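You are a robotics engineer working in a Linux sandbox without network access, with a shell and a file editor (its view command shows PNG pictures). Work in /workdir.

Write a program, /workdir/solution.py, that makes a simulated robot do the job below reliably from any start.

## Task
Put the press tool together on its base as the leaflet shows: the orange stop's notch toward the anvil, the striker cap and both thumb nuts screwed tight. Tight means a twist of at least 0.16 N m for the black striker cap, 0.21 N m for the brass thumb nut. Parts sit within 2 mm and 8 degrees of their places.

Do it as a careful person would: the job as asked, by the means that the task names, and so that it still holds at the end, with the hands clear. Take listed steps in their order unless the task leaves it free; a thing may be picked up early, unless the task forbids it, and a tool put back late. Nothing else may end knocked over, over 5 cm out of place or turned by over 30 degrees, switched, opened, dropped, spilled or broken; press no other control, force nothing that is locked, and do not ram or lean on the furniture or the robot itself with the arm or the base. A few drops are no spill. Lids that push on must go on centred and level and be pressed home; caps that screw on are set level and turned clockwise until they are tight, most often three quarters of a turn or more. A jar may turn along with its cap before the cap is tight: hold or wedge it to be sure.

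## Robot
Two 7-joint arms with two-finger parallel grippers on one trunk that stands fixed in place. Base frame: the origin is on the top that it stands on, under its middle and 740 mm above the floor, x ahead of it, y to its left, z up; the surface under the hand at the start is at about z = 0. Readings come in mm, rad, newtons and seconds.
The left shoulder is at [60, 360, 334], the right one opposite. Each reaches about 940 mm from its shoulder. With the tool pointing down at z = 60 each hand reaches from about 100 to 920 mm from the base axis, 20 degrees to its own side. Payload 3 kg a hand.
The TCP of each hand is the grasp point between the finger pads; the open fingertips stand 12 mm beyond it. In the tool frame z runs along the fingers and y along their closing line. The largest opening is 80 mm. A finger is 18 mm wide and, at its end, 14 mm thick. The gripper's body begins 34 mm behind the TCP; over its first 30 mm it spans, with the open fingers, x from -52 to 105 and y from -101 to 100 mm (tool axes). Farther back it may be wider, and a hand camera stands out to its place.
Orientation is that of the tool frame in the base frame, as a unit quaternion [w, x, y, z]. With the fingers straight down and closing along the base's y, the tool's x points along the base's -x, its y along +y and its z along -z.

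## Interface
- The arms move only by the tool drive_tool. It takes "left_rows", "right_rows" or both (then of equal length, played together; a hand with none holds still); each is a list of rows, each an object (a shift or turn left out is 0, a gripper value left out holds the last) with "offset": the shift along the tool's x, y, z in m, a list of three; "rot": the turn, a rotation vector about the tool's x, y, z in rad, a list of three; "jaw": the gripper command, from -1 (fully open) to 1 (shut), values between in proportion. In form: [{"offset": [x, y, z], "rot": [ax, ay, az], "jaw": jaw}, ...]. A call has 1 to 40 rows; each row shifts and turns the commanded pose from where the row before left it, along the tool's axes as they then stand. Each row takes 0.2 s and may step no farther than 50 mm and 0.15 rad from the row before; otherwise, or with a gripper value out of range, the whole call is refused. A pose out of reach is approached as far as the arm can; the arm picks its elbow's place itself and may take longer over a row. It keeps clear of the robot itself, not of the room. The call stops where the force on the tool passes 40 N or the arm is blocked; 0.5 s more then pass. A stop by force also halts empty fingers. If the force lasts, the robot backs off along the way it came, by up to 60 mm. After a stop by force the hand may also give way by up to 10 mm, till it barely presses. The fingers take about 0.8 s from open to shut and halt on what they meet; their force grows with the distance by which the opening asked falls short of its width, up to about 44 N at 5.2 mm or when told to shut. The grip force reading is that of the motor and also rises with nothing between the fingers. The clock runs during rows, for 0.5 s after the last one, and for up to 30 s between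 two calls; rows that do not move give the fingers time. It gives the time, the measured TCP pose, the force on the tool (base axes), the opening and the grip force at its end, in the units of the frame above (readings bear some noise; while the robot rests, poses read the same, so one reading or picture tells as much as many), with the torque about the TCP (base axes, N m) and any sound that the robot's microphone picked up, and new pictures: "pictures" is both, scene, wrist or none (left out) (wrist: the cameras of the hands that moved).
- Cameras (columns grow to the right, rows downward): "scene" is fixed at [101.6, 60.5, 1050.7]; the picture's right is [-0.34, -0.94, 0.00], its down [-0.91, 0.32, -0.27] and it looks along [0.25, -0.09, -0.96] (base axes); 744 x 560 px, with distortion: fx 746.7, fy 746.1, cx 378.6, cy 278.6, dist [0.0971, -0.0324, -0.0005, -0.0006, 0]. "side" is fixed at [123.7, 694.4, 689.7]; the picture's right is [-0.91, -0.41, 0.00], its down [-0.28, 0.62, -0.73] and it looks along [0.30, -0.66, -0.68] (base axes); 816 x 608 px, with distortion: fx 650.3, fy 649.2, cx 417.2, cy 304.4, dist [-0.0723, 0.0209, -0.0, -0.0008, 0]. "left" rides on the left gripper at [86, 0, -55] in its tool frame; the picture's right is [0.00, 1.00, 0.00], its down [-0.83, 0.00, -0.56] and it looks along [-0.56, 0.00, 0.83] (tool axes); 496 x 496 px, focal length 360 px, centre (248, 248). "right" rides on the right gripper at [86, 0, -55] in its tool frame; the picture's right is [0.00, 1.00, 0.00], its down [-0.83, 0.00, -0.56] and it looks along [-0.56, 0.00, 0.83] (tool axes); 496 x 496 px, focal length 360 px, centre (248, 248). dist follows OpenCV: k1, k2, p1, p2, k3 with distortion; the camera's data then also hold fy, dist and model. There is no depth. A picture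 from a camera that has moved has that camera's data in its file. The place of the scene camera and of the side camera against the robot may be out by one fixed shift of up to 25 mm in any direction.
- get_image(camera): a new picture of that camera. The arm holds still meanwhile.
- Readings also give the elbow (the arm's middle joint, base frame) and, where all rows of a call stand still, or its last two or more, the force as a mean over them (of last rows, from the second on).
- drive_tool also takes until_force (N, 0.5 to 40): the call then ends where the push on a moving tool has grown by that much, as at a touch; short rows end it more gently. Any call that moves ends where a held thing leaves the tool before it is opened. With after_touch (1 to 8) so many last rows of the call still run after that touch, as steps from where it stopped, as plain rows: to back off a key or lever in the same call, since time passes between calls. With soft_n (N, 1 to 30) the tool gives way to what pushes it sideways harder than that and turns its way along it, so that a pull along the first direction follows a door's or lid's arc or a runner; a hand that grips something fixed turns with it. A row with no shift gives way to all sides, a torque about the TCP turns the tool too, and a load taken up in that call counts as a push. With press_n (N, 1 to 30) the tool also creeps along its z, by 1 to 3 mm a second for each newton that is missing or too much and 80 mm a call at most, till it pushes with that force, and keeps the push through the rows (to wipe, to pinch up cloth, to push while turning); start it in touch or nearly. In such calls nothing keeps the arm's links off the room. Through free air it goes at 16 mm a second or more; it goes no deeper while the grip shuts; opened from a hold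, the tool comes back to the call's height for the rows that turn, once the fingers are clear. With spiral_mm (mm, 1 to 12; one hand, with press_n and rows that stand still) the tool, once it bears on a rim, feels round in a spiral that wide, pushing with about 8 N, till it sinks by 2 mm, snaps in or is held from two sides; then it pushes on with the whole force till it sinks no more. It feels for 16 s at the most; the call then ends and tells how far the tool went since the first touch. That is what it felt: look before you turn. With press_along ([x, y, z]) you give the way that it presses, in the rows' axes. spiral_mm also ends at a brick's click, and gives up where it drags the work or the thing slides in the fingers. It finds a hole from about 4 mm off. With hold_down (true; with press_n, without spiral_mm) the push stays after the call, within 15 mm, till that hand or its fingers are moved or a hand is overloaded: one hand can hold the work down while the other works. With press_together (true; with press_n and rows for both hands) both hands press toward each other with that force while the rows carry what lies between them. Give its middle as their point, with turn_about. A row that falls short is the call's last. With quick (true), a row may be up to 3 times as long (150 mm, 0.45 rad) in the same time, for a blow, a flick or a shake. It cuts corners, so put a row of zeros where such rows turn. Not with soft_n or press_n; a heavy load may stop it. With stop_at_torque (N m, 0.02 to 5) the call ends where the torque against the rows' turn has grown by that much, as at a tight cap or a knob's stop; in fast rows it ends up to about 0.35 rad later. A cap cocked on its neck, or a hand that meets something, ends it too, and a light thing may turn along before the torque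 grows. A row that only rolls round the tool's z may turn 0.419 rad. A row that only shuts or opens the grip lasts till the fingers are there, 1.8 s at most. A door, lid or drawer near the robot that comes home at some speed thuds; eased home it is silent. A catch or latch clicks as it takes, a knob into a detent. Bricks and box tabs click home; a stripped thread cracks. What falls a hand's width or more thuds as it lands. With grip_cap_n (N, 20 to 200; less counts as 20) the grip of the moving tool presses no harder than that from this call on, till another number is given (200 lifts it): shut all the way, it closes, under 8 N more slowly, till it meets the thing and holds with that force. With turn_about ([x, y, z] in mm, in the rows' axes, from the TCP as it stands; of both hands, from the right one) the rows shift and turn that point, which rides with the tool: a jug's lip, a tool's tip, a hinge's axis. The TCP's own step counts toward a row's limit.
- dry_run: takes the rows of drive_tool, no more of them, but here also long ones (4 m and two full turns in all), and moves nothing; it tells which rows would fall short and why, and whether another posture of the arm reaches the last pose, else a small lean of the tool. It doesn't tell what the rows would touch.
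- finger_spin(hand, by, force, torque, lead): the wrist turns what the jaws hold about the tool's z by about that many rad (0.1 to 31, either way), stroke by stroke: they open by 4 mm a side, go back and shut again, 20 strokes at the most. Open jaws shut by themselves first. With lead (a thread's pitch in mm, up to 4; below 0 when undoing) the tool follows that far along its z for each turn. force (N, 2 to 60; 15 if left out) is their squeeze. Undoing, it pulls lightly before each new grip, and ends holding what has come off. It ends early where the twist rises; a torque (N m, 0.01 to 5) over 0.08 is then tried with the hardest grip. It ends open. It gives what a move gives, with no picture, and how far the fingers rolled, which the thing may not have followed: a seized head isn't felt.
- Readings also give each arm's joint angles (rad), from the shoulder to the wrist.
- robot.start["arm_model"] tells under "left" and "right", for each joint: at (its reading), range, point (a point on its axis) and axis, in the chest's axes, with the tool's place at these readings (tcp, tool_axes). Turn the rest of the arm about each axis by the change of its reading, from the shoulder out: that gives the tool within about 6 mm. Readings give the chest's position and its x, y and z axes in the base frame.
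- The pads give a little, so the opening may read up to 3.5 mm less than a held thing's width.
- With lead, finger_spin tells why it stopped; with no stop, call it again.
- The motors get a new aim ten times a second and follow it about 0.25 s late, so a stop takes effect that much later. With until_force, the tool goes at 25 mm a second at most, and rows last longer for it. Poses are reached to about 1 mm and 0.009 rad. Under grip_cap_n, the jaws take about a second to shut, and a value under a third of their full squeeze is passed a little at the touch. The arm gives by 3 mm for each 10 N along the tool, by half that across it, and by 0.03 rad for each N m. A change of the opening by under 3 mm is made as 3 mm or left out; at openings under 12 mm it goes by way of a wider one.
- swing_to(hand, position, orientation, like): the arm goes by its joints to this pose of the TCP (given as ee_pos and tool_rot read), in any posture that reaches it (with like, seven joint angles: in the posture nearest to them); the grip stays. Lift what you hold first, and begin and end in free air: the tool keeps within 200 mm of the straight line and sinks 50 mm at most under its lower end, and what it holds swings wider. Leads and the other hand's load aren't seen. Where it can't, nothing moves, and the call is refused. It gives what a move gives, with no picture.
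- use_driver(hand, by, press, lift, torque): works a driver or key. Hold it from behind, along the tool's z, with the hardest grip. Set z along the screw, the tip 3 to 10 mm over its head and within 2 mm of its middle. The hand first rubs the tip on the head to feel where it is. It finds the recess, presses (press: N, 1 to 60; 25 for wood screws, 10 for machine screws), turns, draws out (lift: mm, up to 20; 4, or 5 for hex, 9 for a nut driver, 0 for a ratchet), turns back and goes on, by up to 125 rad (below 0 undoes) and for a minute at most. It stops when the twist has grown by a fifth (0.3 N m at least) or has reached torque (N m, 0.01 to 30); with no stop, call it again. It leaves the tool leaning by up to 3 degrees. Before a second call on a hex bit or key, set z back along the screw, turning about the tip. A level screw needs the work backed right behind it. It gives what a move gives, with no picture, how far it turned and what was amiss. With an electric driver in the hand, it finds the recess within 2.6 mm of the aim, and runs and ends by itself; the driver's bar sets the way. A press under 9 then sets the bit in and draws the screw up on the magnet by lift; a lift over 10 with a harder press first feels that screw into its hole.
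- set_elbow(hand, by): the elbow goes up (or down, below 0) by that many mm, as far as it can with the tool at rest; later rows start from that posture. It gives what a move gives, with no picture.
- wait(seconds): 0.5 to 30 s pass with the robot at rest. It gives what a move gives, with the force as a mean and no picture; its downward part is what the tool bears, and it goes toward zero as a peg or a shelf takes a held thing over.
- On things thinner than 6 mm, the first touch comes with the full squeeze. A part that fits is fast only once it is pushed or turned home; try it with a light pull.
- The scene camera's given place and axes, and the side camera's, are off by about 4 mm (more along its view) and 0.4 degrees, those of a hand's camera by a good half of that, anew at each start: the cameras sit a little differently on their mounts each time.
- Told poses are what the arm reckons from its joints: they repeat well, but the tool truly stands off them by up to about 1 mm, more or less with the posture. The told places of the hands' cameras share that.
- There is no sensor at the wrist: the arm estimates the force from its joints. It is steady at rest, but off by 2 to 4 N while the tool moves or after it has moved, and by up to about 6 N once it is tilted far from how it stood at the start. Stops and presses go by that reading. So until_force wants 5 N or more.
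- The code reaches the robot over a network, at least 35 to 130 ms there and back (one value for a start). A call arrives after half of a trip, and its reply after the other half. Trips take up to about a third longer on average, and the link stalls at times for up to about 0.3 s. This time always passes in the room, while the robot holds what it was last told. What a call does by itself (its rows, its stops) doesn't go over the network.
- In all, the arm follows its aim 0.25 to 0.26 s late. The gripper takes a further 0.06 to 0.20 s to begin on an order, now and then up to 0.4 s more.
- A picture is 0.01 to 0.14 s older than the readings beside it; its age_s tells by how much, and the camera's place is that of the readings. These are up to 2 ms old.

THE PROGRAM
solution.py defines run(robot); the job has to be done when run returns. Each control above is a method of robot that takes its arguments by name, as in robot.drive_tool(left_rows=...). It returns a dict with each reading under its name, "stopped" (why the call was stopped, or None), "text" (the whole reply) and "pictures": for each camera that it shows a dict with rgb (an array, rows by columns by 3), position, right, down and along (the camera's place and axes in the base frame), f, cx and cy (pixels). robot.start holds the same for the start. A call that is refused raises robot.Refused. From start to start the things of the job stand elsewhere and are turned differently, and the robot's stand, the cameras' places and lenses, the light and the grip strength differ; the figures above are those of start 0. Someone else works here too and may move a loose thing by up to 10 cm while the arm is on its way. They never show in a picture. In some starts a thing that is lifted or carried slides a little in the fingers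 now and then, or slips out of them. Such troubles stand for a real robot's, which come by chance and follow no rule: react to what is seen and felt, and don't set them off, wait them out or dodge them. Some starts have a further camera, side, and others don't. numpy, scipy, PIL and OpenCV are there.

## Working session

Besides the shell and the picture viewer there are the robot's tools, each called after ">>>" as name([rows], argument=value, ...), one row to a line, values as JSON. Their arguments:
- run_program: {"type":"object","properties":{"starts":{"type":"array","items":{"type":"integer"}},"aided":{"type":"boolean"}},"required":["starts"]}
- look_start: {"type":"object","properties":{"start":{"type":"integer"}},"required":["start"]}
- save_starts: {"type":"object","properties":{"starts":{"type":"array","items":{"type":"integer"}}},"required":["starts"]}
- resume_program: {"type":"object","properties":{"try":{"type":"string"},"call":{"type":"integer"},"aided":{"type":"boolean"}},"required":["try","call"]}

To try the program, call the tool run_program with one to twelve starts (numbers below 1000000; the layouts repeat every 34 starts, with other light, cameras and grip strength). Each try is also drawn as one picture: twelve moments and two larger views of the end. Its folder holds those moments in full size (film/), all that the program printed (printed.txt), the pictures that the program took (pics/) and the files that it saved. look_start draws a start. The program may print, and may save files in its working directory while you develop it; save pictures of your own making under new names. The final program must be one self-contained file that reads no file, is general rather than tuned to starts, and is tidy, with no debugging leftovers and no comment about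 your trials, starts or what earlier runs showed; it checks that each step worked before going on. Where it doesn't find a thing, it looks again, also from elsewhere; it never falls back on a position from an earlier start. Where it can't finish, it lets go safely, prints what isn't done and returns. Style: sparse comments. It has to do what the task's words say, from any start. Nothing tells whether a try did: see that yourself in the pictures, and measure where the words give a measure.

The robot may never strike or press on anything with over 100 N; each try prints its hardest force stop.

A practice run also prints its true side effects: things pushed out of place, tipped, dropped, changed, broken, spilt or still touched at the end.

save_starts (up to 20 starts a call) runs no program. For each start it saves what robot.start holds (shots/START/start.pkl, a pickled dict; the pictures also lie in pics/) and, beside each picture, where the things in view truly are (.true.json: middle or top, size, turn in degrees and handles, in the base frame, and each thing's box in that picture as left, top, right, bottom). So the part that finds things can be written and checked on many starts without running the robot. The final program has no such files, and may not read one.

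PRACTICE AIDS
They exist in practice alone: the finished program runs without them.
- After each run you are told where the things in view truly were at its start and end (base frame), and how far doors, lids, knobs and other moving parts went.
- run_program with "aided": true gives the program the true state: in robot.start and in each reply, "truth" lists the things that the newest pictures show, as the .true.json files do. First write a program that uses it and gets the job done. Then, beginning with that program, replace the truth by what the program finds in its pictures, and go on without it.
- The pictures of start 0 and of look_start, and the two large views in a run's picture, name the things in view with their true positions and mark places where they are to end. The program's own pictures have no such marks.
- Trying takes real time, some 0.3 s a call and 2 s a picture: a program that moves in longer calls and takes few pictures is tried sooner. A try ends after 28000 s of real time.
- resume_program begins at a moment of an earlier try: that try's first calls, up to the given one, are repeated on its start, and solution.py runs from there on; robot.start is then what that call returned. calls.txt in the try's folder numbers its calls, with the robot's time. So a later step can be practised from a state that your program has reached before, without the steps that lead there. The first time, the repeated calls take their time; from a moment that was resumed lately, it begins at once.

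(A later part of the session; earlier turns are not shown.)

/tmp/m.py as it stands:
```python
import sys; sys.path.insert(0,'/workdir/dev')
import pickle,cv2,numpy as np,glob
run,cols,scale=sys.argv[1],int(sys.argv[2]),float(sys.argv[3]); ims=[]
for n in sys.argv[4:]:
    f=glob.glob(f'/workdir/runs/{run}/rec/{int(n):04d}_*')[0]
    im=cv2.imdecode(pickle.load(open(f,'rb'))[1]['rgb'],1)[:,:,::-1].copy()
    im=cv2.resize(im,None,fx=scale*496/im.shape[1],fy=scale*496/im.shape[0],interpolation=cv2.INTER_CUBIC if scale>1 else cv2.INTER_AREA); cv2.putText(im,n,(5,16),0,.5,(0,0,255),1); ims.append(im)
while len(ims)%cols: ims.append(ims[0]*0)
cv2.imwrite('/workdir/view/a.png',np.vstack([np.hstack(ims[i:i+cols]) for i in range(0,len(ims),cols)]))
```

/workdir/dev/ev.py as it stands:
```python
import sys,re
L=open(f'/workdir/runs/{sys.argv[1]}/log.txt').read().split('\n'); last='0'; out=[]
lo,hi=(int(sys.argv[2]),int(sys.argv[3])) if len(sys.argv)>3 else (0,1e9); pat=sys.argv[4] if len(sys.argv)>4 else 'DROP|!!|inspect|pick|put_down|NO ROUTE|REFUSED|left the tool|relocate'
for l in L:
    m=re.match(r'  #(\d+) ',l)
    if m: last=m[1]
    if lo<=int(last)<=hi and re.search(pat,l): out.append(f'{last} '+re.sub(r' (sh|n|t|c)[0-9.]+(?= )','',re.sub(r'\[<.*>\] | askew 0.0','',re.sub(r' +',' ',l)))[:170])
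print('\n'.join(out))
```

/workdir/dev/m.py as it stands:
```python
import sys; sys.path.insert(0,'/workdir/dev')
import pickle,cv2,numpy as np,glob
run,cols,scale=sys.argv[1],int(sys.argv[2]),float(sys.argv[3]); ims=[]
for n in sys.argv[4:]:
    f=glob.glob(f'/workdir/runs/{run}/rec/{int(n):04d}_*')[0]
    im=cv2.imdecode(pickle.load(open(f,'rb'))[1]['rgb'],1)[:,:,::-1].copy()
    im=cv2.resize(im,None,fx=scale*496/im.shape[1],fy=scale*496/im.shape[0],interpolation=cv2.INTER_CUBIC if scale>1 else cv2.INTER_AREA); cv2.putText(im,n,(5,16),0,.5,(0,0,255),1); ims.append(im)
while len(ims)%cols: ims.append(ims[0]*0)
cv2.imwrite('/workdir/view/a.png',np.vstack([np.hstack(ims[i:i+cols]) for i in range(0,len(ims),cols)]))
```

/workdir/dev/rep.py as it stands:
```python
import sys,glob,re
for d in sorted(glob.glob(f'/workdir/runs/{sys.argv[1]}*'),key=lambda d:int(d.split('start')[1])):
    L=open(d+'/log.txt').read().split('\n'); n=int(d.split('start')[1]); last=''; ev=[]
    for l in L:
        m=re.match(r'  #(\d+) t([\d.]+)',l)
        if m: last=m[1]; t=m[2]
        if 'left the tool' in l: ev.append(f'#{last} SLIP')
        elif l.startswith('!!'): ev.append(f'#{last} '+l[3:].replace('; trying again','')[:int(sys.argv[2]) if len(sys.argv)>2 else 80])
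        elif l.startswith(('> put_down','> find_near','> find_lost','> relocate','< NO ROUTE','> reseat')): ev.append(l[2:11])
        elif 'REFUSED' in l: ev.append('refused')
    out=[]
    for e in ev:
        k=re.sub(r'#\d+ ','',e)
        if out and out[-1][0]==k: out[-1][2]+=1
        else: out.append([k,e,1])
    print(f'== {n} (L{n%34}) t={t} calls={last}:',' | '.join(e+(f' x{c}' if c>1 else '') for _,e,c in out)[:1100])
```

>>> run_program(starts=[70,72,114,83,79,74,78,84,86,87,88,93], aided=true)

```text
start 70: the program ran to its end; ended at 1049 s after 708 calls; force stops 0; side effects: none; picture: runs/026_start70/film.png
truly, at the start (base frame, mm): press tool base middle [352.0, -446.0, 61.0], turned -84.0 degrees; brass anvil middle [383.0, -632.0, 11.0], turned -88.0 degrees; steel dowel middle [335.0, -699.0, 23.0], turned -115.0 degrees; steel dowel middle [319.0, -736.0, 23.0], turned -115.0 degrees; orange back stop middle [461.0, -294.0, 6.0], turned 58.0 degrees; black stop collar middle [210.0, -375.0, 13.0], turned -154.0 degrees; blue die spring middle [134.0, -632.0, 16.0], turned -75.0 degrees; black stop collar middle [469.0, -589.0, 13.0], turned 97.0 degrees; blue die spring middle [465.0, -402.0, 16.0], turned -81.0 degrees; silver stripper plate middle [237.0, -140.0, 18.0], turned -88.0 degrees; red top plate middle [410.0, -269.0, 18.0], turned 174.0 degrees; steel punch middle [105.0, -743.0, 34.0], turned 52.0 degrees; black striker cap middle [486.0, -724.0, 16.0], turned -35.0 degrees; brass thumb nut middle [133.0, -456.0, 8.0], turned -130.0 degrees; brass thumb nut middle [220.0, -446.0, 8.0], turned -27.0 degrees; yellow flat plunger middle [368.0, 37.0, 21.0], turned -90.0 degrees
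truly, at the end (base frame, mm): press tool base middle [352.0, -446.0, 61.0], turned -84.0 degrees; brass anvil middle [352.0, -446.0, 25.0], turned 84.0 degrees; steel dowel middle [385.0, -418.0, 31.0], turned 141.0 degrees; steel dowel middle [390.0, -466.0, 31.0], turned -54.0 degrees; orange back stop middle [385.0, -442.0, 30.0], turned -84.0 degrees; black stop collar middle [345.0, -386.0, 37.0], turned -133.0 degrees; black stop collar middle [358.0, -505.0, 37.0], turned 133.0 degrees; blue die spring middle [345.0, -386.0, 74.0], turned -164.0 degrees; silver stripper plate middle [352.0, -446.0, 54.0], turned 96.0 degrees; red top plate middle [352.0, -446.0, 100.0], turned -84.0 degrees; black striker cap middle [352.0, -446.0, 120.0], turned -14.0 degrees; brass thumb nut middle [358.0, -506.0, 112.0], turned -141.0 degrees; brass thumb nut middle [345.0, -387.0, 112.0], turned 76.0 degrees
The press tool is together.

start 72: the program ran to its end; ended at 944 s after 632 calls; force stops 0; side effects: none; picture: runs/026_start72/film.png
truly, at the start (base frame, mm): press tool base middle [265.0, 12.0, 61.0], turned -90.0 degrees; brass anvil middle [329.0, -138.0, 11.0], turned 170.0 degrees; steel dowel middle [335.0, -313.0, 23.0], turned -60.0 degrees; steel dowel middle [355.0, -347.0, 23.0], turned -60.0 degrees; orange back stop middle [379.0, -48.0, 6.0], turned 61.0 degrees; black stop collar middle [316.0, 202.0, 13.0], turned 45.0 degrees; blue die spring middle [80.0, -100.0, 16.0], turned 139.0 degrees; black stop collar middle [162.0, -78.0, 13.0], turned 53.0 degrees; blue die spring middle [407.0, 110.0, 16.0], turned -154.0 degrees; silver stripper plate middle [221.0, 298.0, 18.0], turned -79.0 degrees; red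 top plate middle [133.0, 148.0, 10.0], turned -11.0 degrees; steel punch middle [141.0, -281.0, 34.0], turned -73.0 degrees; black striker cap middle [346.0, -227.0, 16.0], turned -111.0 degrees; brass thumb nut middle [184.0, -162.0, 8.0], turned -137.0 degrees; brass thumb nut middle [273.0, -176.0, 8.0], turned 167.0 degrees; press tool leaflet middle [550.0, -61.0, 133.0], turned -91.0 degrees
truly, at the end (base frame, mm): press tool base middle [265.0, 12.0, 61.0], turned -90.0 degrees; brass anvil middle [265.0, 12.0, 25.0], turned -160.0 degrees; steel dowel middle [300.0, 36.0, 31.0], turned 0.0 degrees; steel dowel middle [300.0, -12.0, 31.0], turned -31.0 degrees; orange back stop middle [298.0, 13.0, 30.0], turned -90.0 degrees; black stop collar middle [265.0, 72.0, 37.0], turned 29.0 degrees; blue die spring middle [265.0, -48.0, 74.0], turned -160.0 degrees; black stop collar middle [265.0, -48.0, 37.0], turned 83.0 degrees; blue die spring middle [264.0, 72.0, 74.0], turned -171.0 degrees; silver stripper plate middle [265.0, 12.0, 54.0], turned 90.0 degrees; red top plate middle [265.0, 12.0, 100.0], turned -90.0 degrees; steel punch middle [265.0, 12.0, 85.0], turned -72.0 degrees; black striker cap middle [265.0, 12.0, 120.0], turned -158.0 degrees; brass thumb nut middle [265.0, -48.0, 112.0], turned -160.0 degrees; brass thumb nut middle [264.0, 72.0, 112.0], turned 156.0 degrees
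The press tool is together.

start 114: the program ran to its end; ended at 615 s after 297 calls; force stops 0; side effects: none; picture: runs/026_start114/film.png
truly, at the start (base frame, mm): press tool base middle [236.0, -72.0, 61.0], turned 127.0 degrees; brass anvil middle [390.0, 55.0, 11.0], turned 27.0 degrees; steel dowel middle [389.0, -295.0, 23.0], turned -79.0 degrees; steel dowel middle [397.0, -334.0, 23.0], turned -79.0 degrees; orange back stop middle [128.0, 73.0, 6.0], turned -23.0 degrees; black stop collar middle [334.0, -219.0, 13.0], turned -1.0 degrees; blue die spring middle [399.0, -119.0, 16.0], turned 36.0 degrees; black stop collar middle [411.0, -64.0, 13.0], turned 82.0 degrees; blue die spring middle [480.0, -315.0, 16.0], turned 160.0 degrees; silver stripper plate middle [211.0, 251.0, 18.0], turned -103.0 degrees; red top plate middle [375.0, 199.0, 19.0], turned -106.0 degrees; steel punch middle [534.0, -369.0, 34.0], turned -42.0 degrees; black striker cap middle [198.0, -212.0, 16.0], turned -63.0 degrees; brass thumb nut middle [293.0, -327.0, 8.0], turned 5.0 degrees; brass thumb nut middle [274.0, -400.0, 8.0], turned -121.0 degrees; press tool leaflet middle [625.0, -73.0, 133.0], turned -92.0 degrees
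truly, at the end (base frame, mm): press tool base middle [236.0, -72.0, 61.0], turned 127.0 degrees; brass anvil middle [236.0, -71.0, 25.0], turned -12.0 degrees; steel dowel middle [222.0, -112.0, 31.0], turned -143.0 degrees; steel dowel middle [193.0, -74.0, 31.0], turned -97.0 degrees; orange back stop middle [209.0, -92.0, 30.0], turned 127.0 degrees; black stop collar middle [272.0, -120.0, 37.0], turned 6.0 degrees; blue die spring middle [399.0, -119.0, 16.0], turned 36.0 degrees; black stop collar middle [200.0, -24.0, 37.0], turned 119.0 degrees; blue die spring middle [480.0, -315.0, 16.0], turned 160.0 degrees; silver stripper plate middle [248.0, -65.0, 54.0], turned -65.0 degrees; red top plate middle [375.0, 199.0, 19.0], turned -106.0 degrees; steel punch middle [534.0, -369.0, 34.0], turned -42.0 degrees; black striker cap middle [198.0, -212.0, 16.0], turned -63.0 degrees; brass thumb nut middle [293.0, -327.0, 8.0], turned 5.0 degrees; brass thumb nut middle [274.0, -400.0, 8.0], turned -121.0 degrees
Giving up: the stripper was not found
Not done: stripper, spring, spring, plate, punch, cap, nut, nut

start 83: the program ran to its end; ended at 1136 s after 715 calls; force stops 0; side effects: none; picture: runs/026_start83/film.png
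truly, at the start (base frame, mm): press tool base middle [315.0, -438.0, 61.0], turned -90.0 degrees; brass anvil middle [73.0, -603.0, 11.0], turned -151.0 degrees; steel dowel middle [272.0, -650.0, 23.0], turned -80.0 degrees; steel dowel middle [278.0, -690.0, 23.0], turned -80.0 degrees; orange back stop middle [481.0, -378.0, 6.0], turned -123.0 degrees; black stop collar middle [341.0, -806.0, 13.0], turned -143.0 degrees; blue die spring middle [145.0, -720.0, 16.0], turned -147.0 degrees; blue die spring middle [416.0, -718.0, 16.0], turned -162.0 degrees; silver stripper plate middle [190.0, -212.0, 18.0], turned -62.0 degrees; red top plate middle [283.0, -123.0, 23.0], turned -56.0 degrees; steel punch middle [128.0, -778.0, 34.0], turned 3.0 degrees; black striker cap middle [362.0, -706.0, 16.0], turned 12.0 degrees; brass thumb nut middle [194.0, -543.0, 8.0], turned 133.0 degrees; brass thumb nut middle [427.0, -557.0, 8.0], turned 49.0 degrees; yellow flat plunger middle [368.0, 37.0, 21.0], turned -90.0 degrees; red flat plunger middle [368.0, 95.0, 21.0], turned -90.0 degrees
truly, at the end (base frame, mm): press tool base middle [315.0, -438.0, 61.0], turned -90.0 degrees; brass anvil middle [315.0, -438.0, 25.0], turned -58.0 degrees; steel dowel middle [351.0, -414.0, 31.0], turned -31.0 degrees; steel dowel middle [351.0, -462.0, 31.0], turned -47.0 degrees; orange back stop middle [349.0, -438.0, 30.0], turned -90.0 degrees; black stop collar middle [315.0, -498.0, 37.0], turned 82.0 degrees; blue die spring middle [315.0, -498.0, 74.0], turned -73.0 degrees; black stop collar middle [315.0, -378.0, 37.0], turned 165.0 degrees; blue die spring middle [315.0, -378.0, 74.0], turned -112.0 degrees; silver stripper plate middle [315.0, -437.0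, 54.0], turned -90.0 degrees; red top plate middle [315.0, -438.0, 100.0], turned 90.0 degrees; steel punch middle [315.0, -438.0, 85.0], turned 80.0 degrees; black striker cap middle [315.0, -438.0, 120.0], turned 42.0 degrees; brass thumb nut middle [315.0, -378.0, 112.0], turned -163.0 degrees; brass thumb nut middle [315.0, -498.0, 112.0], turned 23.0 degrees
The press tool is together.

start 79: the program ran to its end; ended at 1221 s after 550 calls; force stops 1, the hardest at 40 N; side effects: none; picture: runs/026_start79/film.png
truly, at the start (base frame, mm): press tool base middle [339.0, -436.0, 61.0], turned -88.0 degrees; brass anvil middle [240.0, -387.0, 11.0], turned -79.0 degrees; steel dowel middle [339.0, -677.0, 23.0], turned -86.0 degrees; steel dowel middle [342.0, -717.0, 23.0], turned -86.0 degrees; orange back stop middle [233.0, -49.0, 6.0], turned 17.0 degrees; black stop collar middle [431.0, -712.0, 13.0], turned 174.0 degrees; blue die spring middle [125.0, -760.0, 16.0], turned 179.0 degrees; black stop collar middle [103.0, -584.0, 13.0], turned -117.0 degrees; blue die spring middle [390.0, -290.0, 16.0], turned -150.0 degrees; silver stripper plate middle [240.0, -186.0, 18.0], turned -95.0 degrees; red top plate middle [413.0, -176.0, 23.0], turned -168.0 degrees; steel punch middle [302.0, -593.0, 34.0], turned 72.0 degrees; black striker cap middle [118.0, -668.0, 16.0], turned -78.0 degrees; brass thumb nut middle [209.0, -476.0, 8.0], turned 132.0 degrees; brass thumb nut middle [187.0, -875.0, 8.0], turned 166.0 degrees; yellow flat plunger middle [368.0, 37.0, 21.0], turned -90.0 degrees
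truly, at the end (base frame, mm): press tool base middle [339.0, -436.0, 61.0], turned -88.0 degrees; brass anvil middle [339.0, -436.0, 25.0], turned -92.0 degrees; steel dowel middle [374.0, -411.0, 31.0], turned -43.0 degrees; steel dowel middle [375.0, -459.0, 31.0], turned -43.0 degrees; orange back stop middle [373.0, -435.0, 30.0], turned -88.0 degrees; black stop collar middle [341.0, -496.0, 37.0], turned -156.0 degrees; blue die spring middle [341.0, -496.0, 74.0], turned -111.0 degrees; black stop collar middle [336.0, -376.0, 37.0], turned -66.0 degrees; blue die spring middle [337.0, -375.0, 74.0], turned -156.0 degrees; silver stripper plate middle [339.0, -436.0, 54.0], turned 92.0 degrees; red top plate middle [339.0, -436.0, 100.0], turned -88.0 degrees; steel punch middle [302.0, -593.0, 34.0], turned 72.0 degrees; black striker cap middle [118.0, -668.0, 16.0], turned -78.0 degrees; brass thumb nut middle [209.0, -476.0, 8.0], turned 132.0 degrees; brass thumb nut middle [187.0, -875.0, 8.0], turned 166.0 degrees
Giving up: the punch could not be put in its place
Not done: punch, cap, nut, nut

start 74: the program ran to its end; ended at 768 s after 522 calls; force stops 0; side effects: none; picture: runs/026_start74/film.png
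truly, at the start (base frame, mm): press tool base middle [293.0, -200.0, 61.0], turned 179.0 degrees; brass anvil middle [257.0, -42.0, 11.0], turned 67.0 degrees; steel dowel middle [388.0, -367.0, 23.0], turned -77.0 degrees; steel dowel middle [397.0, -406.0, 23.0], turned -77.0 degrees; orange back stop middle [330.0, 39.0, 6.0], turned 56.0 degrees; black stop collar middle [355.0, -83.0, 13.0], turned 4.0 degrees; blue die spring middle [454.0, -237.0, 16.0], turned -44.0 degrees; black stop collar middle [149.0, 46.0, 13.0], turned 138.0 degrees; blue die spring middle [314.0, -371.0, 16.0], turned 89.0 degrees; silver stripper plate middle [236.0, 267.0, 18.0], turned -99.0 degrees; red top plate middle [408.0, 282.0, 19.0], turned 158.0 degrees; steel punch middle [502.0, -258.0, 34.0], turned 169.0 degrees; black striker cap middle [273.0, -434.0, 16.0], turned 154.0 degrees; brass thumb nut middle [211.0, -376.0, 8.0], turned 98.0 degrees; brass thumb nut middle [146.0, -82.0, 8.0], turned 113.0 degrees; press tool leaflet middle [616.0, 7.0, 133.0], turned -94.0 degrees
truly, at the end (base frame, mm): press tool base middle [293.0, -200.0, 61.0], turned 179.0 degrees; brass anvil middle [293.0, -199.0, 25.0], turned 81.0 degrees; steel dowel middle [316.0, -236.0, 31.0], turned -121.0 degrees; steel dowel middle [268.0, -235.0, 31.0], turned 151.0 degrees; orange back stop middle [292.0, -233.0, 30.0], turned 178.0 degrees; black stop collar middle [353.0, -201.0, 37.0], turned 2.0 degrees; blue die spring middle [353.0, -201.0, 74.0], turned -38.0 degrees; black stop collar middle [233.0, -198.0, 37.0], turned 121.0 degrees; blue die spring middle [233.0, -199.0, 74.0], turned 95.0 degrees; silver stripper plate middle [292.0, -199.0, 54.0], turned -1.0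 degrees; red top plate middle [293.0, -200.0, 100.0], turned -2.0 degrees; steel punch middle [292.0, -200.0, 85.0], turned 151.0 degrees; black striker cap middle [293.0, -200.0, 120.0], turned -163.0 degrees; brass thumb nut middle [353.0, -201.0, 112.0], turned 34.0 degrees; brass thumb nut middle [233.0, -198.0, 112.0], turned 110.0 degrees
The press tool is together.

start 78: the program ran to its end; ended at 853 s after 564 calls; force stops 0; side effects: none; picture: runs/026_start78/film.png
truly, at the start (base frame, mm): press tool base middle [327.0, 118.0, 61.0], turned 74.0 degrees; brass anvil middle [315.0, -343.0, 11.0], turned -38.0 degrees; steel dowel middle [326.0, -167.0, 23.0], turned -85.0 degrees; steel dowel middle [329.0, -207.0, 23.0], turned -85.0 degrees; orange back stop middle [117.0, 107.0, 6.0], turned 95.0 degrees; black stop collar middle [397.0, -14.0, 13.0], turned 42.0 degrees; blue die spring middle [220.0, -183.0, 16.0], turned -62.0 degrees; black stop collar middle [234.0, -68.0, 13.0], turned 85.0 degrees; blue die spring middle [440.0, -277.0, 16.0], turned 179.0 degrees; silver stripper plate middle [229.0, 374.0, 18.0], turned -80.0 degrees; red top plate middle [423.0, 314.0, 10.0], turned -94.0 degrees; steel punch middle [259.0, -296.0, 34.0], turned 153.0 degrees; black striker cap middle [181.0, -243.0, 16.0], turned 179.0 degrees; brass thumb nut middle [447.0, 58.0, 8.0], turned -5.0 degrees; brass thumb nut middle [417.0, -127.0, 8.0], turned 74.0 degrees; press tool leaflet middle [624.0, 21.0, 133.0], turned -88.0 degrees
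truly, at the end (base frame, mm): press tool base middle [327.0, 118.0, 61.0], turned 74.0 degrees; brass anvil middle [327.0, 119.0, 25.0], turned -24.0 degrees; steel dowel middle [286.0, 105.0, 31.0], turned -31.0 degrees; steel dowel middle [299.0, 151.0, 31.0], turned -76.0 degrees; orange back stop middle [295.0, 128.0, 30.0], turned 74.0 degrees; black stop collar middle [311.0, 61.0, 37.0], turned 58.0 degrees; blue die spring middle [311.0, 61.0, 74.0], turned -40.0 degrees; black stop collar middle [344.0, 176.0, 37.0], turned 81.0 degrees; blue die spring middle [343.0, 176.0, 74.0], turned -144.0 degrees; silver stripper plate middle [327.0, 119.0, 54.0], turned 74.0 degrees; red top plate middle [327.0, 118.0, 100.0], turned -106.0 degrees; steel punch middle [327.0, 118.0, 85.0], turned 63.0 degrees; black striker cap middle [327.0, 118.0, 120.0], turned 133.0 degrees; brass thumb nut middle [311.0, 60.0, 112.0], turned -30.0 degrees; brass thumb nut middle [344.0, 176.0, 112.0], turned 86.0 degrees
The press tool is together.

start 84: the program ran to its end; ended at 983 s after 659 calls; force stops 0; side effects: none; picture: runs/026_start84/film.png
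truly, at the start (base frame, mm): press tool base middle [317.0, -113.0, 61.0], turned 91.0 degrees; brass anvil middle [266.0, -386.0, 11.0], turned 31.0 degrees; steel dowel middle [366.0, -447.0, 23.0], turned -98.0 degrees; steel dowel middle [360.0, -486.0, 23.0], turned -98.0 degrees; orange back stop middle [334.0, 48.0, 6.0], turned -23.0 degrees; black stop collar middle [143.0, -203.0, 13.0], turned -21.0 degrees; blue die spring middle [210.0, -201.0, 16.0], turned -76.0 degrees; black stop collar middle [252.0, -442.0, 13.0], turned -144.0 degrees; blue die spring middle [445.0, -286.0, 16.0], turned 136.0 degrees; silver stripper plate middle [224.0, 193.0, 18.0], turned -105.0 degrees; red top plate middle [465.0, -72.0, 10.0], turned -90.0 degrees; steel punch middle [160.0, -259.0, 34.0], turned 139.0 degrees; black striker cap middle [146.0, -550.0, 16.0], turned 65.0 degrees; brass thumb nut middle [464.0, -372.0, 8.0], turned -138.0 degrees; brass thumb nut middle [269.0, -252.0, 8.0], turned -132.0 degrees; press tool leaflet middle [622.0, -150.0, 133.0], turned -89.0 degrees
truly, at the end (base frame, mm): press tool base middle [316.0, -113.0, 61.0], turned 92.0 degrees; brass anvil middle [316.0, -112.0, 25.0], turned 18.0 degrees; steel dowel middle [281.0, -137.0, 31.0], turned 36.0 degrees; steel dowel middle [279.0, -89.0, 31.0], turned -89.0 degrees; orange back stop middle [282.0, -113.0, 30.0], turned 92.0 degrees; black stop collar middle [317.0, -172.0, 37.0], turned 26.0 degrees; blue die spring middle [318.0, -172.0, 74.0], turned -66.0 degrees; black stop collar middle [314.0, -53.0, 37.0], turned 172.0 degrees; blue die spring middle [314.0, -52.0, 74.0], turned 168.0 degrees; silver stripper plate middle [316.0, -112.0, 54.0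], turned -89.0 degrees; red top plate middle [316.0, -112.0, 100.0], turned -89.0 degrees; steel punch middle [316.0, -112.0, 85.0], turned -174.0 degrees; black striker cap middle [316.0, -112.0, 120.0], turned 37.0 degrees; brass thumb nut middle [314.0, -53.0, 112.0], turned -125.0 degrees; brass thumb nut middle [317.0, -173.0, 112.0], turned -151.0 degrees
The press tool is together.

start 86: the program ran to its end; ended at 870 s after 583 calls; force stops 0; side effects: none; picture: runs/026_start86/film.png
truly, at the start (base frame, mm): press tool base middle [405.0, 120.0, 61.0], turned 110.0 degrees; brass anvil middle [481.0, -78.0, 11.0], turned -2.0 degrees; steel dowel middle [376.0, -252.0, 23.0], turned -92.0 degrees; steel dowel middle [374.0, -292.0, 23.0], turned -92.0 degrees; orange back stop middle [109.0, 177.0, 6.0], turned 47.0 degrees; black stop collar middle [297.0, -300.0, 13.0], turned -109.0 degrees; blue die spring middle [255.0, -185.0, 16.0], turned -164.0 degrees; black stop collar middle [197.0, 108.0, 13.0], turned 21.0 degrees; blue die spring middle [151.0, -35.0, 16.0], turned 174.0 degrees; silver stripper plate middle [378.0, 350.0, 18.0], turned -84.0 degrees; red top plate middle [507.0, 443.0, 17.0], turned 34.0 degrees; steel punch middle [445.0, -214.0, 34.0], turned -123.0 degrees; black striker cap middle [256.0, 60.0, 16.0], turned -32.0 degrees; brass thumb nut middle [419.0, -74.0, 8.0], turned 94.0 degrees; brass thumb nut middle [295.0, -11.0, 8.0], turned -172.0 degrees; press tool leaflet middle [621.0, 64.0, 133.0], turned -92.0 degrees
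truly, at the end (base frame, mm): press tool base middle [405.0, 120.0, 61.0], turned 110.0 degrees; brass anvil middle [405.0, 121.0, 25.0], turned -12.0 degrees; steel dowel middle [379.0, 85.0, 31.0], turned -54.0 degrees; steel dowel middle [363.0, 130.0, 31.0], turned -10.0 degrees; orange back stop middle [373.0, 108.0, 30.0], turned 110.0 degrees; black stop collar middle [385.0, 177.0, 37.0], turned -60.0 degrees; blue die spring middle [385.0, 177.0, 74.0], turned -130.0 degrees; black stop collar middle [425.0, 64.0, 37.0], turned -4.0 degrees; blue die spring middle [426.0, 64.0, 74.0], turned 149.0 degrees; silver stripper plate middle [405.0, 121.0, 54.0], turned -70.0 degrees; red top plate middle [405.0, 120.0, 100.0], turned -71.0 degrees; steel punch middle [405.0, 120.0, 85.0], turned -88.0 degrees; black striker cap middle [405.0, 120.0, 120.0], turned 2.0 degrees; brass thumb nut middle [425.0, 64.0, 112.0], turned 80.0 degrees; brass thumb nut middle [385.0, 177.0, 112.0], turned 160.0 degrees
The press tool is together.

start 87: the program ran to its end; ended at 976 s after 629 calls; force stops 0; side effects: none; picture: runs/026_start87/film.png
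truly, at the start (base frame, mm): press tool base middle [242.0, -62.0, 61.0], turned 109.0 degrees; brass anvil middle [250.0, -293.0, 11.0], turned 59.0 degrees; steel dowel middle [365.0, -344.0, 23.0], turned -94.0 degrees; steel dowel middle [362.0, -384.0, 23.0], turned -94.0 degrees; orange back stop middle [80.0, -214.0, 6.0], turned -176.0 degrees; black stop collar middle [244.0, -345.0, 13.0], turned -82.0 degrees; blue die spring middle [317.0, -195.0, 16.0], turned 123.0 degrees; black stop collar middle [403.0, -83.0, 13.0], turned 97.0 degrees; blue die spring middle [319.0, -574.0, 16.0], turned -104.0 degrees; silver stripper plate middle [215.0, 150.0, 18.0], turned -65.0 degrees; red top plate middle [379.0, 107.0, 18.0], turned -79.0 degrees; steel punch middle [472.0, -260.0, 34.0], turned -61.0 degrees; black striker cap middle [209.0, -553.0, 16.0], turned -88.0 degrees; brass thumb nut middle [446.0, -531.0, 8.0], turned -113.0 degrees; brass thumb nut middle [431.0, -595.0, 8.0], turned 156.0 degrees; press tool leaflet middle [627.0, -82.0, 133.0], turned -90.0 degrees
truly, at the end (base frame, mm): press tool base middle [241.0, -62.0, 61.0], turned 109.0 degrees; brass anvil middle [241.0, -61.0, 25.0], turned 78.0 degrees; steel dowel middle [215.0, -96.0, 31.0], turned -161.0 degrees; steel dowel middle [199.0, -51.0, 31.0], turned 79.0 degrees; orange back stop middle [210.0, -73.0, 30.0], turned 109.0 degrees; black stop collar middle [222.0, -5.0, 37.0], turned -175.0 degrees; blue die spring middle [260.0, -118.0, 74.0], turned 126.0 degrees; black stop collar middle [260.0, -118.0, 37.0], turned 86.0 degrees; blue die spring middle [221.0, -6.0, 74.0], turned 10.0 degrees; silver stripper plate middle [241.0, -61.0, 54.0], turned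 -71.0 degrees; red top plate middle [241.0, -62.0, 100.0], turned -71.0 degrees; steel punch middle [241.0, -62.0, 85.0], turned -58.0 degrees; black striker cap middle [241.0, -62.0, 120.0], turned -113.0 degrees; brass thumb nut middle [261.0, -119.0, 112.0], turned -112.0 degrees; brass thumb nut middle [222.0, -5.0, 112.0], turned -136.0 degrees
The press tool is together.

start 88: the program ran to its end; ended at 802 s after 580 calls; force stops 0; side effects: none; picture: runs/026_start88/film.png
truly, at the start (base frame, mm): press tool base middle [298.0, 13.0, 61.0], turned -162.0 degrees; brass anvil middle [374.0, -104.0, 11.0], turned 46.0 degrees; steel dowel middle [376.0, -253.0, 23.0], turned -77.0 degrees; steel dowel middle [385.0, -292.0, 23.0], turned -77.0 degrees; orange back stop middle [139.0, -53.0, 6.0], turned 176.0 degrees; black stop collar middle [437.0, 62.0, 13.0], turned 76.0 degrees; blue die spring middle [432.0, 5.0, 16.0], turned 45.0 degrees; black stop collar middle [138.0, 2.0, 13.0], turned 118.0 degrees; blue die spring middle [188.0, -122.0, 16.0], turned -157.0 degrees; silver stripper plate middle [228.0, 263.0, 18.0], turned -89.0 degrees; red top plate middle [413.0, 274.0, 17.0], turned 101.0 degrees; steel punch middle [302.0, -129.0, 34.0], turned -131.0 degrees; black striker cap middle [279.0, -274.0, 16.0], turned 175.0 degrees; brass thumb nut middle [489.0, -309.0, 8.0], turned -163.0 degrees; brass thumb nut middle [245.0, 138.0, 8.0], turned 154.0 degrees; press tool leaflet middle [616.0, -6.0, 133.0], turned -86.0 degrees
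truly, at the end (base frame, mm): press tool base middle [298.0, 13.0, 61.0], turned -162.0 degrees; brass anvil middle [297.0, 13.0, 25.0], turned 49.0 degrees; steel dowel middle [332.0, -14.0, 31.0], turned -86.0 degrees; steel dowel middle [286.0, -28.0, 31.0], turned -70.0 degrees; orange back stop middle [309.0, -19.0, 30.0], turned -163.0 degrees; black stop collar middle [355.0, 31.0, 37.0], turned 55.0 degrees; blue die spring middle [355.0, 31.0, 74.0], turned 39.0 degrees; black stop collar middle [240.0, -5.0, 37.0], turned 131.0 degrees; blue die spring middle [240.0, -5.0, 74.0], turned -138.0 degrees; silver stripper plate middle [298.0, 14.0, 54.0], turned -162.0 degrees; red top plate middle [297.0, 13.0, 100.0], turned 17.0 degrees; steel punch middle [297.0, 13.0, 85.0], turned -131.0 degrees; black striker cap middle [297.0, 13.0, 120.0], turned -136.0 degrees; brass thumb nut middle [240.0, -5.0, 112.0], turned 157.0 degrees; brass thumb nut middle [355.0, 31.0, 112.0], turned 110.0 degrees
The press tool is together.

start 93: the program ran to its end; ended at 961 s after 663 calls; force stops 0; side effects: none; picture: runs/026_start93/film.png
truly, at the start (base frame, mm): press tool base middle [402.0, -140.0, 61.0], turned -2.0 degrees; brass anvil middle [433.0, -356.0, 11.0], turned 41.0 degrees; steel dowel middle [340.0, -376.0, 23.0], turned -96.0 degrees; steel dowel middle [336.0, -415.0, 23.0], turned -96.0 degrees; orange back stop middle [235.0, -156.0, 6.0], turned -143.0 degrees; black stop collar middle [111.0, -137.0, 13.0], turned -171.0 degrees; blue die spring middle [348.0, -556.0, 16.0], turned 17.0 degrees; black stop collar middle [282.0, -286.0, 13.0], turned 116.0 degrees; blue die spring middle [177.0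, -562.0, 16.0], turned 150.0 degrees; silver stripper plate middle [169.0, 146.0, 18.0], turned -103.0 degrees; red top plate middle [346.0, 68.0, 10.0], turned -113.0 degrees; steel punch middle [241.0, -349.0, 34.0], turned 25.0 degrees; black striker cap middle [88.0, -221.0, 16.0], turned 40.0 degrees; brass thumb nut middle [368.0, -293.0, 8.0], turned 70.0 degrees; brass thumb nut middle [166.0, -488.0, 8.0], turned -94.0 degrees; press tool leaflet middle [624.0, -118.0, 133.0], turned -91.0 degrees
truly, at the end (base frame, mm): press tool base middle [401.0, -139.0, 61.0], turned -3.0 degrees; brass anvil middle [401.0, -140.0, 25.0], turned 83.0 degrees; steel dowel middle [379.0, -102.0, 31.0], turned -107.0 degrees; steel dowel middle [427.0, -105.0, 31.0], turned -94.0 degrees; orange back stop middle [403.0, -106.0, 30.0], turned -3.0 degrees; black stop collar middle [462.0, -143.0, 37.0], turned -115.0 degrees; blue die spring middle [342.0, -137.0, 74.0], turned 140.0 degrees; black stop collar middle [342.0, -137.0, 37.0], turned 140.0 degrees; blue die spring middle [462.0, -142.0, 74.0], turned -100.0 degrees; silver stripper plate middle [402.0, -140.0, 54.0], turned 177.0 degrees; red top plate middle [402.0, -140.0, 100.0], turned 177.0 degrees; steel punch middle [401.0, -139.0, 85.0], turned -6.0 degrees; black striker cap middle [402.0, -140.0, 120.0], turned 111.0 degrees; brass thumb nut middle [341.0, -137.0, 112.0], turned 64.0 degrees; brass thumb nut middle [461.0, -142.0, 112.0], turned -23.0 degrees
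The press tool is together.
```

```bash
cd /workdir && python3 dev/rep.py 026 70
```

```text
== 70 (L2) t=1049.1 calls=708: refused | put_down  | find_near | #708 The press tool is together.
== 72 (L4) t=944.0 calls=632: #632 The press tool is together.
== 74 (L6) t=768.2 calls=522: #522 The press tool is together.
== 78 (L10) t=852.7 calls=564: #148 SLIP x2 | find_lost | find_near | #564 The press tool is together.
== 79 (L11) t=1221.3 calls=550: find_near | #180 the stripper slid in the fingers | #183 SLIP x2 | find_lost | find_near x24 | #548 Giving up: the punch could not be put in its place | #550 Not done: punch, cap, nut, nut
== 83 (L15) t=1135.5 calls=715: find_near | put_down  | refused | #715 The press tool is together.
== 84 (L16) t=983.3 calls=659: find_near x2 | put_down  | #659 The press tool is together.
== 86 (L18) t=870.2 calls=583: #74 the dowel did not go in x2 | put_down  | refused | #583 The press tool is together.
== 87 (L19) t=976.2 calls=629: find_near | put_down  | refused | find_near | #629 The press tool is together.
== 88 (L20) t=802.1 calls=580: #441 SLIP | #441 the nut is not in the fingers | find_lost | #580 The press tool is together.
== 93 (L25) t=960.6 calls=663: #113 SLIP x2 | find_lost | #215 SLIP x2 | find_lost | #271 the spring slid in the fingers | #663 The press tool is together.
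== 114 (L12) t=614.6 calls=297: refused | #172 the stripper slid in the fingers | #188 the stripper is not on its seat | find_lost x2 | #295 Giving up: the stripper was not found | #297 Not done: stripper, spring, spring, plate, punch, cap, nut, nut
```

```bash
cd /workdir && python3 dev/ev.py 026_start114 150 215 | cut -c1-250 | head -100
```

```text
157 < direct_pick -> [leg(left 1.3 gap 58) grip(36 5.6 lie 0) leg(left 0.7 gap 44)] 7.6s
157 > pick <stripper [211.8 251.4 18. ] tilt 0 s0.56 err [0.8 0.4 0. ] true tilt 0> leg(left 1.3 gap 58) grip(36 5.6 lie 0) leg(left 0.7 gap 44)
172 !! the stripper slid in the fingers; trying again
189 !! the stripper is not on its seat; trying again
197 < inspect <stripper [271.7 452.8 17.7] tilt 16 s0.38 err [ 23.7 517.8 -36.3] true tilt 0> [] DROPPED 2.0s
206 < inspect <stripper [316.6 414.8 4. ] tilt 0 s0.36 err [ 68.6 479.8 -50. ] true tilt 0> [] DROPPED 1.8s
```

```bash
cd /workdir && python3 dev/ev.py 026_start79 380 410 | cut -c1-250 | head -70
```

```text
384 < inspect <punch [ 302.3 -593.2 33.5] tilt 0 s0.87 err [ 0.3 -0.2 -0.5] true tilt 0> kept 10.8s
384 < direct_pick -> [leg(right 0.6 gap 42) grip(20 1.5 lie 0) leg(right 1.8 gap 28)] 2.2s
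384 > pick <punch [ 302.3 -593.2 33.5] tilt 0 s0.87 err [ 0.3 -0.2 -0.5] true tilt 0> leg(right 0.6 gap 42) grip(20 1.5 lie 0) leg(right 1.8 gap 28)
395 < inspect <punch [ 301.9 -593.6 33.5] tilt 0 s0.87 err [-0.1 -0.6 -0.5] true tilt 0> kept 10.8s
395 < direct_pick -> [leg(right 0.6 gap 42) grip(20 1.5 lie 0) leg(right 1.8 gap 28)] 2.1s
395 > pick <punch [ 301.9 -593.6 33.5] tilt 0 s0.87 err [-0.1 -0.6 -0.5] true tilt 0> leg(right 0.6 gap 42) grip(20 1.5 lie 0) leg(right 1.8 gap 28)
406 < inspect <punch [ 302.1 -593.3 33.5] tilt 0 s0.86 err [ 0.1 -0.3 -0.5] true tilt 0> kept 10.6s
406 < direct_pick -> [leg(right 0.6 gap 42) grip(20 1.5 lie 0) leg(right 1.8 gap 28)] 1.9s
406 > pick <punch [ 302.1 -593.3 33.5] tilt 0 s0.86 err [ 0.1 -0.3 -0.5] true tilt 0> leg(right 0.6 gap 42) grip(20 1.5 lie 0) leg(right 1.8 gap 28)
```

```bash
cd /workdir && awk '/#157 /{f=1} f{print} /#197 /{exit}' runs/026_start114/log.txt | cut -c1-260
```

```text
  #157 pic right
< find_base -> True <base [236.5 -71.8  60.8] tilt 0 s0.82 sh0.91 n273 t0.73 c0.08 err [ 0.5  0.2 -0.2] true tilt 0> 0.1s
< height_over_seat -> -0.82 <collar [200.7 -24.   37.3] tilt 0 s0.53 sh0.77 n32 t0.98 c0.34 err [ 0.7 -0.   0.3] true tilt 0> <collar [200.7 -23.7  36.2] tilt 0 s0.47 sh0.87 n25 t0.98 c0.34 err [ 0.7  0.3 -0.8] true tilt 0> 0.1s
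< measure -> -0.82 0.3s
< direct_pick -> [leg(left 1.3 gap 58) grip(36 5.6 askew 0.0 lie 0) leg(left 0.7 gap 44)] 7.6s
> pick <stripper [211.8 251.4  18. ] tilt 0 s0.56 sh0.56 n462 t0.88 c0.14 err [0.8 0.4 0. ] true tilt 0> leg(left 1.3 gap 58) grip(36 5.6 askew 0.0 lie 0) leg(left 0.7 gap 44)
  #158 t267.7 drive l [528.2 359.9 625.8] F [-1.8  0.5 -0.9] Tz -0.17 gap 58.2 0.1   
  #159 t270.3 swing r [ 528.4 -360.2  625.7] F [ 0.2  2.6 -1. ] Tz -0.08 gap 34.1 0.1   
  #160 t273.0 swing l [190.3 157.8  77.1] F [-0.8  2.3 -2.6] Tz -0.13 gap 58.2 0.1   
  #161 pic left
< find_part -> True <stripper [210.6 251.2  18. ] tilt 0 s0.93 sh0.93 n204 t0.88 c0.06 err [-0.4  0.2  0. ] true tilt 0> <stripper [212.3 251.3   4. ] tilt 0 s0.39 sh0.39 n180 t0.89 c0.35 err [  1.3   0.3 -14. ] true tilt 0> 0.1s
  #162 t274.5 drive l [194.9 183.2  54.3] F [-2.   2.8 -0.3] Tz -0.33 gap 58.2 0.0   
  #163 t276.1 drive l [195.2 182.8  29.2] F [-1.7  2.  -1.4] Tz -0.21 gap 58.2 0.0 {'until_force': 12}  
  #164 pic left
< find_part -> True <stripper [210.9 251.3  18. ] tilt 0 s0.94 sh0.94 n184 t0.87 c0.12 err [-0.1  0.3  0. ] true tilt 0> 0.1s
  #165 t277.4 drive l [195.1 182.9  29.3] F [-2.2  1.9 -1.1] Tz -0.17 gap 35.5 38.9   
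  #166 t278.6 drive l [189.3 157.   77.8] F [-1.7  3.  -2.6] Tz -0.36 gap 35.5 38.4   
> deliver left seat:stripper
  #167 t281.0 swing l [417.8  69.9 115.3] F [-1.2  1.1 -1.8] Tz 0.0 gap 35.5 39.1   
  #168 t282.3 swing l [361.9 -64.4 155.8] F [-1.   1.4 -2.2] Tz -0.02 gap 35.5 39.2   
  #169 pic left
< HELD stripper true-grasp [-9.   0.8  6.4] tilt 9 seen-true [-0.3 -0.8  0.4] tilt 9 sh 0.97
< find_load -> True 0.8s
< find_base -> True <base [236.5 -72.1  60.8] tilt 0 s0.81 sh0.86 n290 t0.68 c0.10 err [ 0.5 -0.1 -0.2] true tilt 0> 0.1s
  #170 t285.1 drive l [ 280.1 -130.   142. ] F [-1.2  1.1 -2.7] Tz 0.04 gap 35.7 38.7   
  #171 pic left
< HELD stripper true-grasp [-16.9  -0.3  11.3] tilt 8 seen-true [ 0.7  0.3 -1.9] tilt 8 sh 0.63
< find_load -> True 0.9s
  #172 t287.0 drive l [ 278.1 -127.6  154.7] F [-4.3  7.1 -5.3] Tz -0.2 gap 35.5 39.4   
!! the stripper slid in the fingers; trying again
> recover seat:stripper
  #173 t288.6 wait r [ 528.6 -359.1  625.3] F [ 1.5  1.6 -0.9] Tz 0.03 gap 34.1 0.0 {'seconds': 1.0}  
> deliver left seat:stripper
  #174 t289.7 swing l [ 277.8 -127.8  207. ] F [-1.4  1.2 -2.8] Tz 0.0 gap 35.5 39.8   
  #175 t290.8 swing l [364.5 -66.3 153. ] F [-1.2  1.2 -0.6] Tz -0.01 gap 35.5 39.1   
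  #176 pic left
< HELD stripper true-grasp [-35.9  -0.7  15.6] tilt 16 seen-true [-1.3  0.7  1.2] tilt 16 sh 0.38
< find_load -> False 1.0s
< find_base -> True <base [237.3 -72.1  60.8] tilt 0 s0.70 sh0.90 n229 t0.63 c0.07 err [ 1.3 -0.1 -0.2] true tilt 0> 0.2s
  #177 t293.8 drive l [ 281.5 -129.4  139.5] F [ 2.4  2.  -0.7] Tz -0.32 gap 36.5 39.0   
  #178 pic left
< HELD stripper true-grasp [-33.2  11.3  13.5] tilt 14 seen-true [ 16.1 -11.3  -3.8] tilt 1 sh 0.11
< find_load -> False 1.2s
  #179 t296.0 drive l [ 281.1 -129.7  139. ] F [ 2.3  3.  -1.4] Tz -0.35 gap 36.5 39.2   
  #180 t296.8 drive l [ 280.7 -129.4  139.3] F [ 2.1  2.8 -0.6] Tz -0.51 gap 36.6 39.5   
  #181 t300.3 drive l [ 280.5 -132.4   78.2] F [-0.1 -3.4  0.1] Tz -0.52 gap 36.5 38.9 {'until_force': 10} the force on the tool changed by as much as was asked; the c 
  #182 t309.5 drive l [ 283.4 -136.4   57.5] F [0.9 0.1 0.3] Tz -0.33 gap 35.5 38.9 {'press_n': 12, 'spiral_mm': 3} it sank and bears again, or is held from two sides; the comm 
< insert -> True 0.0s
  #183 t311.0 drive l [ 283.3 -136.3   57.3] F [-1.3  1.3 -0.8] Tz -0.04 gap 43.5 0.0   
  #184 t312.4 drive l [ 280.7 -129.1  153.5] F [-0.6  2.  -1.2] Tz 0.2 gap 43.5 0.1   
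  #185 pic left
< find_base -> True <base [236.8 -71.7  60.8] tilt 0 s0.78 sh0.78 n322 t0.80 c0.22 err [ 0.8  0.3 -0.2] true tilt 0> 0.2s
< height_over_seat -> None <stripper [236.9 -71.6  55.5] tilt 0 s0.11 sh0.19 n171 t0.81 c0.72 err [-11.1  -6.6   1.5] true tilt 0> <stripper [236.6 -71.6  64.1] tilt 0 s0.10 sh0.19 n171 t0.79 c0.73 err [-11.4  -6.6  10.1] true tilt 0> 0.2s
  #186 t316.2 swing l [189.3 -99.2 206.2] F [-1.5  0.  -1.4] Tz -0.11 gap 43.5 0.0   
  #187 pic left
< find_base -> True <base [236.7 -71.7  60.8] tilt 0 s0.73 sh0.73 n315 t0.82 c0.23 err [ 0.7  0.3 -0.2] true tilt 0> 0.2s
< height_over_seat -> None <stripper [236.8 -71.6  55.4] tilt 0 s0.18 sh0.30 n167 t0.70 c0.58 err [-11.2  -6.6   1.4] true tilt 0> <stripper [236.6 -71.5  57.1] tilt 1 s0.17 sh0.29 n163 t0.72 c0.60 err [-11.4  -6.5   3.1] true tilt 0> 0.3s
  #188 t321.6 swing l [264.3 -24.1 206.1] F [-1.9  0.3 -1.5] Tz -0.07 gap 43.5 0.0   
  #189 pic left
< find_base -> True <base [235.9 -71.7  60.8] tilt 0 s0.85 sh0.85 n318 t0.78 c0.19 err [-0.1  0.3 -0.2] true tilt 0> 0.2s
< height_over_seat -> None <stripper [236.1 -71.9  53.9] tilt 0 s0.23 sh0.33 n164 t0.77 c0.60 err [-11.9  -6.9  -0.1] true tilt 0> <stripper [236.1 -72.   53.7] tilt 0 s0.23 sh0.32 n164 t0.77 c0.60 err [-11.9  -7.   -0.3] true tilt 0> 0.2s
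< measure -> None 2.3s
!! the stripper is not on its seat; trying again
> find_lost stripper
  #190 t326.0 swing l [425.  251.4 222.6] F [-0.8  1.4 -1.3] Tz -0.03 gap 43.5 0.2   
  #191 pic left
> search []
< inventory {'stripper': 1} missing {} -639.9 745.0 3.4s
     <stripper [271.7 452.8  17.7] tilt 16 s0.38 sh0.47 n141 t0.80 c0.29 err [ 23.7 517.8 -36.3] true tilt 0>
  #192 t331.6 swing l [399.7 452.7 171.3] F [-1.9  0.  -1.8] Tz -0.06 gap 43.5 0.1   
  #193 pic left
  #194 t337.3 swing l [528.  359.8 625.6] F [-0.4  0.8 -3.2] Tz -0.17 gap 43.5 0.1   
  #195 t340.4 swing r [434.8 259.3 245.6] F [ 0.9  1.1 -1.1] Tz -0.02 gap 34.1 0.1   
  #196 t342.6 swing r [271.8 375.7 203.2] F [ 0.4  1.8 -1.1] Tz -0.14 gap 34.1 0.0   
  #197 pic right
```

```bash
cd /workdir && awk '/#384 /{f=1} f{print} /#396 /{exit}' runs/026_start79/log.txt | cut -c1-260
```

```text
  #384 pic right
< inspect <punch [ 302.3 -593.2   33.5] tilt 0 s0.87 sh0.87 n132 t1.00 c0.02 err [ 0.3 -0.2 -0.5] true tilt 0> [<punch [ 302.3 -593.2   33.5] tilt 0 s0.67 sh0.67 n378 t0.94 c0.00 err [ 0.3 -0.2 -0.5] true tilt 0>] kept 10.8s
< direct_pick -> [leg(right 0.6 gap 42) grip(20 1.5 askew 0.0 lie 0) leg(right 1.8 gap 28)] 2.2s
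> pick <punch [ 302.3 -593.2   33.5] tilt 0 s0.87 sh0.87 n132 t1.00 c0.02 err [ 0.3 -0.2 -0.5] true tilt 0> leg(right 0.6 gap 42) grip(20 1.5 askew 0.0 lie 0) leg(right 1.8 gap 28)
  #385 t758.8 drive r [ 340.8 -527.8  218.7] F [ 0.1  0.4 -0.6] Tz -0.15 gap 41.9 0.1   
  #386 t761.7 swing r [ 310.8 -601.8  129. ] F [-1.2  0.1  0.3] Tz 0.08 gap 41.9 0.1   
  #387 pic right
< find_part -> False <punch [ 301.  -593.    33.5] tilt 0 s0.09 sh0.67 n100 t0.08 c0.03 err [-1.   0.  -0.5] true tilt 0> 0.2s
> find_near [ 302.3 -593.2    0. ]
  #388 t766.4 swing r [ 301.8 -692.6  218.2] F [-0.7 -1.6  0.4] Tz -0.14 gap 41.9 0.2   
  #389 pic right
> search []
< inventory {'punch': 1} missing {} -1039.3 740.0 0.4s
     <punch [ 302.3 -593.8   33.5] tilt 0 s0.87 sh0.87 n132 t1.00 c0.02 err [ 0.3 -0.8 -0.5] true tilt 0>
  #390 t768.9 swing r [ 263.4 -661.   218.5] F [0.8 0.3 0.6] Tz 0.01 gap 41.9 0.0   
  #391 pic right
  #392 t771.2 swing r [ 341.2 -660.2  218. ] F [ 0.  -0.1  0.1] Tz -0.06 gap 41.9 0.1   
  #393 pic right
  #394 t778.4 swing r [ 340.6 -527.1  218.3] F [ 1.  -1.7  0.6] Tz -0.1 gap 41.9 0.0   
  #395 pic right
< inspect <punch [ 301.9 -593.6   33.5] tilt 0 s0.87 sh0.87 n132 t1.00 c0.02 err [-0.1 -0.6 -0.5] true tilt 0> [<punch [ 301.9 -593.6   33.5] tilt 0 s0.63 sh0.63 n378 t0.93 c0.00 err [-0.1 -0.6 -0.5] true tilt 0>] kept 10.8s
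< direct_pick -> [leg(right 0.6 gap 42) grip(20 1.5 askew 0.0 lie 0) leg(right 1.8 gap 28)] 2.1s
> pick <punch [ 301.9 -593.6   33.5] tilt 0 s0.87 sh0.87 n132 t1.00 c0.02 err [-0.1 -0.6 -0.5] true tilt 0> leg(right 0.6 gap 42) grip(20 1.5 askew 0.0 lie 0) leg(right 1.8 gap 28)
  #396 t791.6 drive r [ 340.7 -527.2  218.3] F [ 0.9 -1.8  0.6] Tz -0.09 gap 41.9 0.1   
```

```bash
cd /workdir && python3 dev/m.py 026_start79 3 1.0 387 389 391 && cp view/a.png view/b.png && python3 dev/m.py 026_start114 3 1.0 164 169 171 176 178 185
```

```text
(no output)
```

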